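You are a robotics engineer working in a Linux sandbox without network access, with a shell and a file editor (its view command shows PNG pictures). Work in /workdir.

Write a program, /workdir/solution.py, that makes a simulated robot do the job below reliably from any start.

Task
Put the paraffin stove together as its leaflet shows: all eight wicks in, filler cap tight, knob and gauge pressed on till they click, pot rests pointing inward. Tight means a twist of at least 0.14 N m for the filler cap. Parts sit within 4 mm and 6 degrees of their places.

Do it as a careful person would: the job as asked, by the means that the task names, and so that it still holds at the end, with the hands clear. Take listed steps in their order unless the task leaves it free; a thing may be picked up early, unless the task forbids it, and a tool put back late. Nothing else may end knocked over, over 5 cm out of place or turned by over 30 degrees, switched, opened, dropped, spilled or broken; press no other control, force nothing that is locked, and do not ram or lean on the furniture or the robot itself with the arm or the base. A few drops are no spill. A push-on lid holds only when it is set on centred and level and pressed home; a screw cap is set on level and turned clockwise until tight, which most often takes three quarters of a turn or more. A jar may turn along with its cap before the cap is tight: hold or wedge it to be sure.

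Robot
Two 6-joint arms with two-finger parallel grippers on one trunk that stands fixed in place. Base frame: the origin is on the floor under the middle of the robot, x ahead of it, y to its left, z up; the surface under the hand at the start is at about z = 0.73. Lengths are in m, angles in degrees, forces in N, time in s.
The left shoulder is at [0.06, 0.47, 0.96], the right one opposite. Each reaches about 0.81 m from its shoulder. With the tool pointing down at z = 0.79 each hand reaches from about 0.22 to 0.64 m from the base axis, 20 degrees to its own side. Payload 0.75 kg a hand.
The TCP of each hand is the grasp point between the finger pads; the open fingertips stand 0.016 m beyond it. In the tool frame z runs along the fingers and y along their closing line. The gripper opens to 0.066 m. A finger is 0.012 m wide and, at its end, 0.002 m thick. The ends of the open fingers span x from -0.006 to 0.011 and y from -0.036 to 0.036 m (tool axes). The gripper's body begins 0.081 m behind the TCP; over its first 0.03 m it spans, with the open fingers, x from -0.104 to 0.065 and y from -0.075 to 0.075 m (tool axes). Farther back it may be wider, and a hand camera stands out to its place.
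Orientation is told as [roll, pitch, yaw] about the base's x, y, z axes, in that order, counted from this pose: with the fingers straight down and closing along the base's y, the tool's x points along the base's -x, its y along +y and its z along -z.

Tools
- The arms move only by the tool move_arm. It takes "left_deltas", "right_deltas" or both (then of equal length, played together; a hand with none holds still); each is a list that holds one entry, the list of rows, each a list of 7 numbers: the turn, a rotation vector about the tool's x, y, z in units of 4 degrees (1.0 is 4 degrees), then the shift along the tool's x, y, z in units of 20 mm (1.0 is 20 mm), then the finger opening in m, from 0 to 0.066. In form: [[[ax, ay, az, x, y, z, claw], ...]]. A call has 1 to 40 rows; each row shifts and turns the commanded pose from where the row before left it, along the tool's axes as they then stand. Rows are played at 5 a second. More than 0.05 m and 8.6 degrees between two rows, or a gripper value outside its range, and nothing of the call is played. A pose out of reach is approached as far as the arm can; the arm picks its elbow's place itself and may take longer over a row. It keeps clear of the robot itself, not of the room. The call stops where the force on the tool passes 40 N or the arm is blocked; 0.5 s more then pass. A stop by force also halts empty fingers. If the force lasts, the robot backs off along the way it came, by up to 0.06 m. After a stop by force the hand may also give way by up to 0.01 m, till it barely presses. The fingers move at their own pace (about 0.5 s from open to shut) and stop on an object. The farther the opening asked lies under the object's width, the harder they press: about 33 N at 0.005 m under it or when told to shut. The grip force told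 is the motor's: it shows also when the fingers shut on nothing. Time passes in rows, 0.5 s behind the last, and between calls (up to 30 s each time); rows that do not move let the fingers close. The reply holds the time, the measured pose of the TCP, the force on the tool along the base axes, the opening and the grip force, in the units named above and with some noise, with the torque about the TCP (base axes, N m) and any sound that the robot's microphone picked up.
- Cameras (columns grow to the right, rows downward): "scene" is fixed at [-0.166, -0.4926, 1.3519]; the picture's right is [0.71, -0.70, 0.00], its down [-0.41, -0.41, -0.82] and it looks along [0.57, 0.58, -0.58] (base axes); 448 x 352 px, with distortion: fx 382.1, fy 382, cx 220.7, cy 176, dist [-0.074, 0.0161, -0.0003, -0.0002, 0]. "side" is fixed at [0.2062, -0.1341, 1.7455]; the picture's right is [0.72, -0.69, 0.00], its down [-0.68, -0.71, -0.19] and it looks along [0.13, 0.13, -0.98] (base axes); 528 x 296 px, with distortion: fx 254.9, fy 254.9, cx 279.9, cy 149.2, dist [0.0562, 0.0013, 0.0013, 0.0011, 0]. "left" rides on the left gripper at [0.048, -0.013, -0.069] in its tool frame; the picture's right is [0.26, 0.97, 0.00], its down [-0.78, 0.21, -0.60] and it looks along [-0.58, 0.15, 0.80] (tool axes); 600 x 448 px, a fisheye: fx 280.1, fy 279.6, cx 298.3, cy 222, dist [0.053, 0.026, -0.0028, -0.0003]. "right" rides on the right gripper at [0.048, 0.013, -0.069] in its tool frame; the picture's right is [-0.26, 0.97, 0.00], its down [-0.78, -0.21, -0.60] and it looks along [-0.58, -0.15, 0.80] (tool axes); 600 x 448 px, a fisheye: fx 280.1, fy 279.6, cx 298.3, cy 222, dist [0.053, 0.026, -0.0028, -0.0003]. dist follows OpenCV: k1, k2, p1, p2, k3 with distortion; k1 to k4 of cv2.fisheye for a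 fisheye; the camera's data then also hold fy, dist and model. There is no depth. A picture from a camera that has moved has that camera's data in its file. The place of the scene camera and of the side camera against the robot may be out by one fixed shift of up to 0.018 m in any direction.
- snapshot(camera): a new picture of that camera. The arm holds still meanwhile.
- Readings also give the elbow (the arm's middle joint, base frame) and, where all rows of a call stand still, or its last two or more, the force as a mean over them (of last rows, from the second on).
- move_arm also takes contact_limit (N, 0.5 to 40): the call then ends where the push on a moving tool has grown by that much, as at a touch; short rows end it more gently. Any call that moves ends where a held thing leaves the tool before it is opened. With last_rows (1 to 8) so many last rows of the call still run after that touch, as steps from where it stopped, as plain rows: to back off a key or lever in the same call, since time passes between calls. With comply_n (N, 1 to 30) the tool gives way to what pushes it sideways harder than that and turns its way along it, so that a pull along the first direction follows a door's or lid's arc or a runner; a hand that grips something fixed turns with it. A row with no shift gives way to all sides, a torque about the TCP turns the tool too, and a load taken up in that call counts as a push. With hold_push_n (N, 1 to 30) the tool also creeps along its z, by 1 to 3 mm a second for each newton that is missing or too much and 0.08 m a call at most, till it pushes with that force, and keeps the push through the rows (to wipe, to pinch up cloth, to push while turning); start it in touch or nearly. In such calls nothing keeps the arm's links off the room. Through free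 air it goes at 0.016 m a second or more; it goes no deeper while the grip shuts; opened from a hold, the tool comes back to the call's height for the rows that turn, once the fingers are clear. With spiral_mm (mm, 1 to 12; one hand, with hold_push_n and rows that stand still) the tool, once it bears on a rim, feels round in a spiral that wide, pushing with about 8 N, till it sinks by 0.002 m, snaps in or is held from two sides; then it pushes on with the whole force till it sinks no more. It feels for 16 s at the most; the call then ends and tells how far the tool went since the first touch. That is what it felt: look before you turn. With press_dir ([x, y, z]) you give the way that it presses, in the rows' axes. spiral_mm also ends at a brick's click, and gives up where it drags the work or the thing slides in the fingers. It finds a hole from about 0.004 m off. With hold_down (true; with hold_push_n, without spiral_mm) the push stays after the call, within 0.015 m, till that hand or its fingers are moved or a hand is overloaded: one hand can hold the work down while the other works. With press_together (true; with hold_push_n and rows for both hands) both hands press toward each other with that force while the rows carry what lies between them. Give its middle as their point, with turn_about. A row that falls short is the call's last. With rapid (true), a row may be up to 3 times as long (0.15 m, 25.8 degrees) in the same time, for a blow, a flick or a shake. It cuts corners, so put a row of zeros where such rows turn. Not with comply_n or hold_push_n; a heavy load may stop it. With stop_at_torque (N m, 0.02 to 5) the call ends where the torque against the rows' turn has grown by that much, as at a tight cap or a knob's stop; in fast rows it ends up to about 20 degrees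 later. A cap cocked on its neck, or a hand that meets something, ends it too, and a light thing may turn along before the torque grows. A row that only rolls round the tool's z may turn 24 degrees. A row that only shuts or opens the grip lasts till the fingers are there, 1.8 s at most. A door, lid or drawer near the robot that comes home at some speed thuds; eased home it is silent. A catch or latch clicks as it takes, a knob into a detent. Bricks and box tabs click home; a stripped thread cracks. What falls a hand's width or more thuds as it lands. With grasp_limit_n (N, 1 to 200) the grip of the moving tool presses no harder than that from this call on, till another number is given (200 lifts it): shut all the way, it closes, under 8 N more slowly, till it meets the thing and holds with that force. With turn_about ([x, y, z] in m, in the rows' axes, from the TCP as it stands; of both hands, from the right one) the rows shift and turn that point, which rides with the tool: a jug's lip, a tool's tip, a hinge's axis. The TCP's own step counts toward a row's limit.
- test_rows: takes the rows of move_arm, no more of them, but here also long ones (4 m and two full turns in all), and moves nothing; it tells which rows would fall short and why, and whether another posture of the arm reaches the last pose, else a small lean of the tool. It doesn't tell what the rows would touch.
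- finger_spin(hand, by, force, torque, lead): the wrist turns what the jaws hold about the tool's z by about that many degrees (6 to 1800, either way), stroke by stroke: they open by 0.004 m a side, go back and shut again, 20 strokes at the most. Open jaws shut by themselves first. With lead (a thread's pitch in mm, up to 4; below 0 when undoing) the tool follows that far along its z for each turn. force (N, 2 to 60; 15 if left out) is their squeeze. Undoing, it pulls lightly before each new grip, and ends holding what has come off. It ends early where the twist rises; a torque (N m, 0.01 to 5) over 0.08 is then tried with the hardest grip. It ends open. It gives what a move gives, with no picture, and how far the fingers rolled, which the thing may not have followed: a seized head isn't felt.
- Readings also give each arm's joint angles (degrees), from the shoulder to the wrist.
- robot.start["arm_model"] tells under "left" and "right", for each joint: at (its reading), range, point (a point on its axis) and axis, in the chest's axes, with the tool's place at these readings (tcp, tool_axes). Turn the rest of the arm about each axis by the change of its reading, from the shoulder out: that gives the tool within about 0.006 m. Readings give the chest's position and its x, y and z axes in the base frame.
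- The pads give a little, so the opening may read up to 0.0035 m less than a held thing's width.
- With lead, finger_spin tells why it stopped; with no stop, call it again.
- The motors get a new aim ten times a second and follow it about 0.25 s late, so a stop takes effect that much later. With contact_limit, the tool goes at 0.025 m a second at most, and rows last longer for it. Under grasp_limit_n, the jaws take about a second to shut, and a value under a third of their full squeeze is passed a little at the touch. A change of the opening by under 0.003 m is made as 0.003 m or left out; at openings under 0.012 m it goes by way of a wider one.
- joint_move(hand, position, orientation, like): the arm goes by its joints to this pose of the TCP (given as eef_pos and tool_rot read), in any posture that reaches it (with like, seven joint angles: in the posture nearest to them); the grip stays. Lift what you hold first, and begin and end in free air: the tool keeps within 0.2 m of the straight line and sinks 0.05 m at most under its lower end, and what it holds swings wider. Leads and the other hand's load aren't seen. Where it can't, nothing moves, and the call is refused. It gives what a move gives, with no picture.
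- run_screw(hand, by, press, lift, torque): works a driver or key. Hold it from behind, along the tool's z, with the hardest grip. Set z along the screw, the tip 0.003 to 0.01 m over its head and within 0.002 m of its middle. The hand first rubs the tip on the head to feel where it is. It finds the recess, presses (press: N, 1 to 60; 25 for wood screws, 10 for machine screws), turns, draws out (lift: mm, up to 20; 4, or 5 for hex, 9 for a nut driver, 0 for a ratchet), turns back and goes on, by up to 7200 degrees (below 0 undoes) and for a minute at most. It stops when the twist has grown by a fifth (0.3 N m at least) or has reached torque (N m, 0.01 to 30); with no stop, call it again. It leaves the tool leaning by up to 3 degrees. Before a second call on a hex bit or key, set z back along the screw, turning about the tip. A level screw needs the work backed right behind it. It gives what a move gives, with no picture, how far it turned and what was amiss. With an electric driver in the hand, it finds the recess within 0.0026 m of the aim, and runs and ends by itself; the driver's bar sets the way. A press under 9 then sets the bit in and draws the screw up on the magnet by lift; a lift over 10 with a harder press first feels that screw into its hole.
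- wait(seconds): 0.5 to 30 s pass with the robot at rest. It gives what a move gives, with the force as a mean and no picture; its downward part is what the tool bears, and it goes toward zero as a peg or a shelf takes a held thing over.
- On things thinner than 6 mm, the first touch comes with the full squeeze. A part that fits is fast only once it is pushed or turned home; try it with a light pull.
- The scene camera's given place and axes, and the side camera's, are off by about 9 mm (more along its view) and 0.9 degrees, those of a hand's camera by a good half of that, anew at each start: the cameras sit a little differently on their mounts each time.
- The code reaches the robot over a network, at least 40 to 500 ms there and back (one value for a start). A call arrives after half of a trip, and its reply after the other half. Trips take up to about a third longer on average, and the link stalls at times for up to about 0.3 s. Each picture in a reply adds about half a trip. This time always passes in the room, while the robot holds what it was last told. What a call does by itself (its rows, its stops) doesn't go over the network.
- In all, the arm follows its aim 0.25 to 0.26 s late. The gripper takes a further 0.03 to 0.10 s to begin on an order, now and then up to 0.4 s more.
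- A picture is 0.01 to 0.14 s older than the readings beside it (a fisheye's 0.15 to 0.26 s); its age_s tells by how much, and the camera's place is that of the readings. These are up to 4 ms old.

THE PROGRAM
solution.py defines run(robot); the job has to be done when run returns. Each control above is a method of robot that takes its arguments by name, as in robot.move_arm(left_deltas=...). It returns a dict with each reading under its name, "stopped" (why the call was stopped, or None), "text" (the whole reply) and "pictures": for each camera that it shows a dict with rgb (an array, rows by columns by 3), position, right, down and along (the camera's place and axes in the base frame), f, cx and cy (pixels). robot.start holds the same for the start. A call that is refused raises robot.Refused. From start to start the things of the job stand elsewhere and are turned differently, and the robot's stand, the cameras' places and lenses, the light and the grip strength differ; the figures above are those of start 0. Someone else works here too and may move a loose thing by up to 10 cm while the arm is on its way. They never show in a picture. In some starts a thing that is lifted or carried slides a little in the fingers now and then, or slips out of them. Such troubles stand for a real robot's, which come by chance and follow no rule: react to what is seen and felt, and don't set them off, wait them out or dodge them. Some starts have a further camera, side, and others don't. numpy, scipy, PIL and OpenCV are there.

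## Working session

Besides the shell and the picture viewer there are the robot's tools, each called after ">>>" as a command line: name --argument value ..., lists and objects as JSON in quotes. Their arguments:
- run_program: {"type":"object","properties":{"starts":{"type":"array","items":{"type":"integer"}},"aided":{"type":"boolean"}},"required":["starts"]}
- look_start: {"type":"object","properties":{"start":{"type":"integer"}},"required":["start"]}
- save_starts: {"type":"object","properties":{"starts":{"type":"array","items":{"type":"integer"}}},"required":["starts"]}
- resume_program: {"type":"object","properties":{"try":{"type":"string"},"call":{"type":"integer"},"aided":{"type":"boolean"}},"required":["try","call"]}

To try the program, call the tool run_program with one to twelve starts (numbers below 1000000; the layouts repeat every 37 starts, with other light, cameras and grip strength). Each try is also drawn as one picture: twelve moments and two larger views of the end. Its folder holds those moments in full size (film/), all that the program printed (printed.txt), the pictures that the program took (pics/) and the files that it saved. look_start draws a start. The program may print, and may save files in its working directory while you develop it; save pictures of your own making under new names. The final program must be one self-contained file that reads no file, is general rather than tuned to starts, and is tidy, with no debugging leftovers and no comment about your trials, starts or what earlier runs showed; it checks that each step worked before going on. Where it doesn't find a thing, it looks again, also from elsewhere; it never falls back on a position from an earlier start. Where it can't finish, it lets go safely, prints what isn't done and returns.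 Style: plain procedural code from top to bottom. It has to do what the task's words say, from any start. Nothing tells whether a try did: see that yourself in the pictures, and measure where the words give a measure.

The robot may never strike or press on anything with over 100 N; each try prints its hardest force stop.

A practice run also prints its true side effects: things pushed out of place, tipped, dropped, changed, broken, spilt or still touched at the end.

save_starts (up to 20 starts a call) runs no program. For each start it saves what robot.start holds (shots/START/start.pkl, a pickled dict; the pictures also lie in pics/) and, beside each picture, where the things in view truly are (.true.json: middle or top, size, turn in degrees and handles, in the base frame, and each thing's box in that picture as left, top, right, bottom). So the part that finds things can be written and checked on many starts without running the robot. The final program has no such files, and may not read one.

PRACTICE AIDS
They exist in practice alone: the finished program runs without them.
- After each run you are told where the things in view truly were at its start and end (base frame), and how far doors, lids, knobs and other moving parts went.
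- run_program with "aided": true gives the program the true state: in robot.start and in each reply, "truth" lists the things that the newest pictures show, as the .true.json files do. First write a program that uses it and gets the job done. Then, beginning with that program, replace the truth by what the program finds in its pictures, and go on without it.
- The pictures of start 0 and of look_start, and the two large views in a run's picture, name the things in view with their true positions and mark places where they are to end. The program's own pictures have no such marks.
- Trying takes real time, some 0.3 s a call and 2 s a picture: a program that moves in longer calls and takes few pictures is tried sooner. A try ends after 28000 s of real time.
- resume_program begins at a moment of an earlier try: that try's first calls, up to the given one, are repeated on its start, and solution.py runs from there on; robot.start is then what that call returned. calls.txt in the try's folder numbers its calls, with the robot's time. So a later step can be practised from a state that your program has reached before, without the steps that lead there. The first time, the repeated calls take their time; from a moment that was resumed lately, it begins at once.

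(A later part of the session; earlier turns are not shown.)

```bash
cd /workdir && cmp solution.py final_066.py && echo same && wc -l solution.py && python3 -m py_compile solution.py && echo compiled && ls runs | tail -15 && grep -n "open(\|pickle\|truth\|imwrite\|\.save(" solution.py
```

```text
same
2361 solution.py
compiled
063_start1022
064_start1019
065_start1026
066_start212
066_start213
066_start214
066_start215
066_start216
066_start217
066_start218
066_start219
066_start220
066_start221
066_start222
066_start223
```

```bash
cd /workdir && for d in runs/066_start2*; do echo "== $d"; cat $d/printed.txt; done; ls runs/066_start221
```

```text
== runs/066_start212
The stove is put together.
== runs/066_start213
Trying again: the right arm was stopped: stopped in row 6 (right hand): the held thing left the tool; the commanded pose is now the measured one.
The stove is put together.
== runs/066_start214
The stove is put together.
== runs/066_start215
Trying again: the right arm was stopped: stopped in row 8 (right hand): the held thing left the tool; the commanded pose is now the measured one.
The stove is put together.
== runs/066_start216
The stove is put together.
== runs/066_start217
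The stove is put together.
== runs/066_start218
Trying again: the left arm was stopped: stopped in row 11 (left hand): the held thing left the tool; the commanded pose is now the measured one.
The stove is put together.
== runs/066_start219
Trying again: the left arm was stopped: stopped in row 4 (left hand): the held thing left the tool; the commanded pose is now the measured one.
The stove is put together.
== runs/066_start220
The stove is put together.
== runs/066_start221
Trying again: the left arm was stopped: stopped in row 7 (left hand): the held thing left the tool; the commanded pose is now the measured one.
Trying again: the left arm was stopped: stopped in row 7 (left hand): the held thing left the tool; the commanded pose is now the measured one.
Trying again: the pot rest does not go in.
The stove is put together.
== runs/066_start222
Trying again: the tank is not where it was.
The stove is put together.
== runs/066_start223
The stove is put together.
calls.txt
film
film.png
pics
printed.txt
solution.py
```

View /workdir/runs/066_start221/film.png

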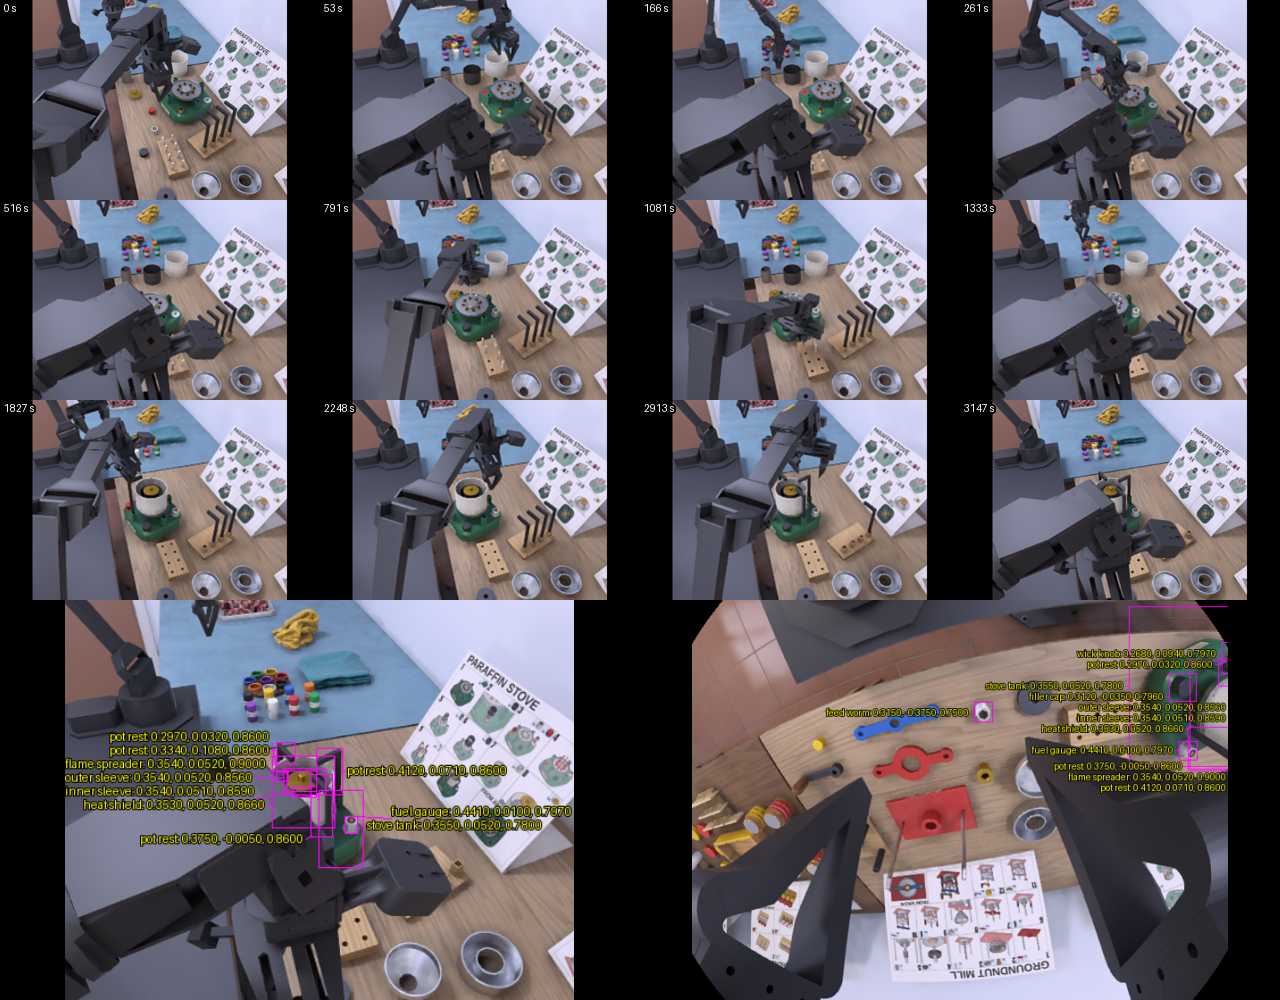

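```bash
cd /workdir && for d in runs/066_start2*; do cmp $d/solution.py solution.py && echo "$d same"; done
```

```text
runs/066_start212 same
runs/066_start213 same
runs/066_start214 same
runs/066_start215 same
runs/066_start216 same
runs/066_start217 same
runs/066_start218 same
runs/066_start219 same
runs/066_start220 same
runs/066_start221 same
runs/066_start222 same
runs/066_start223 same
```

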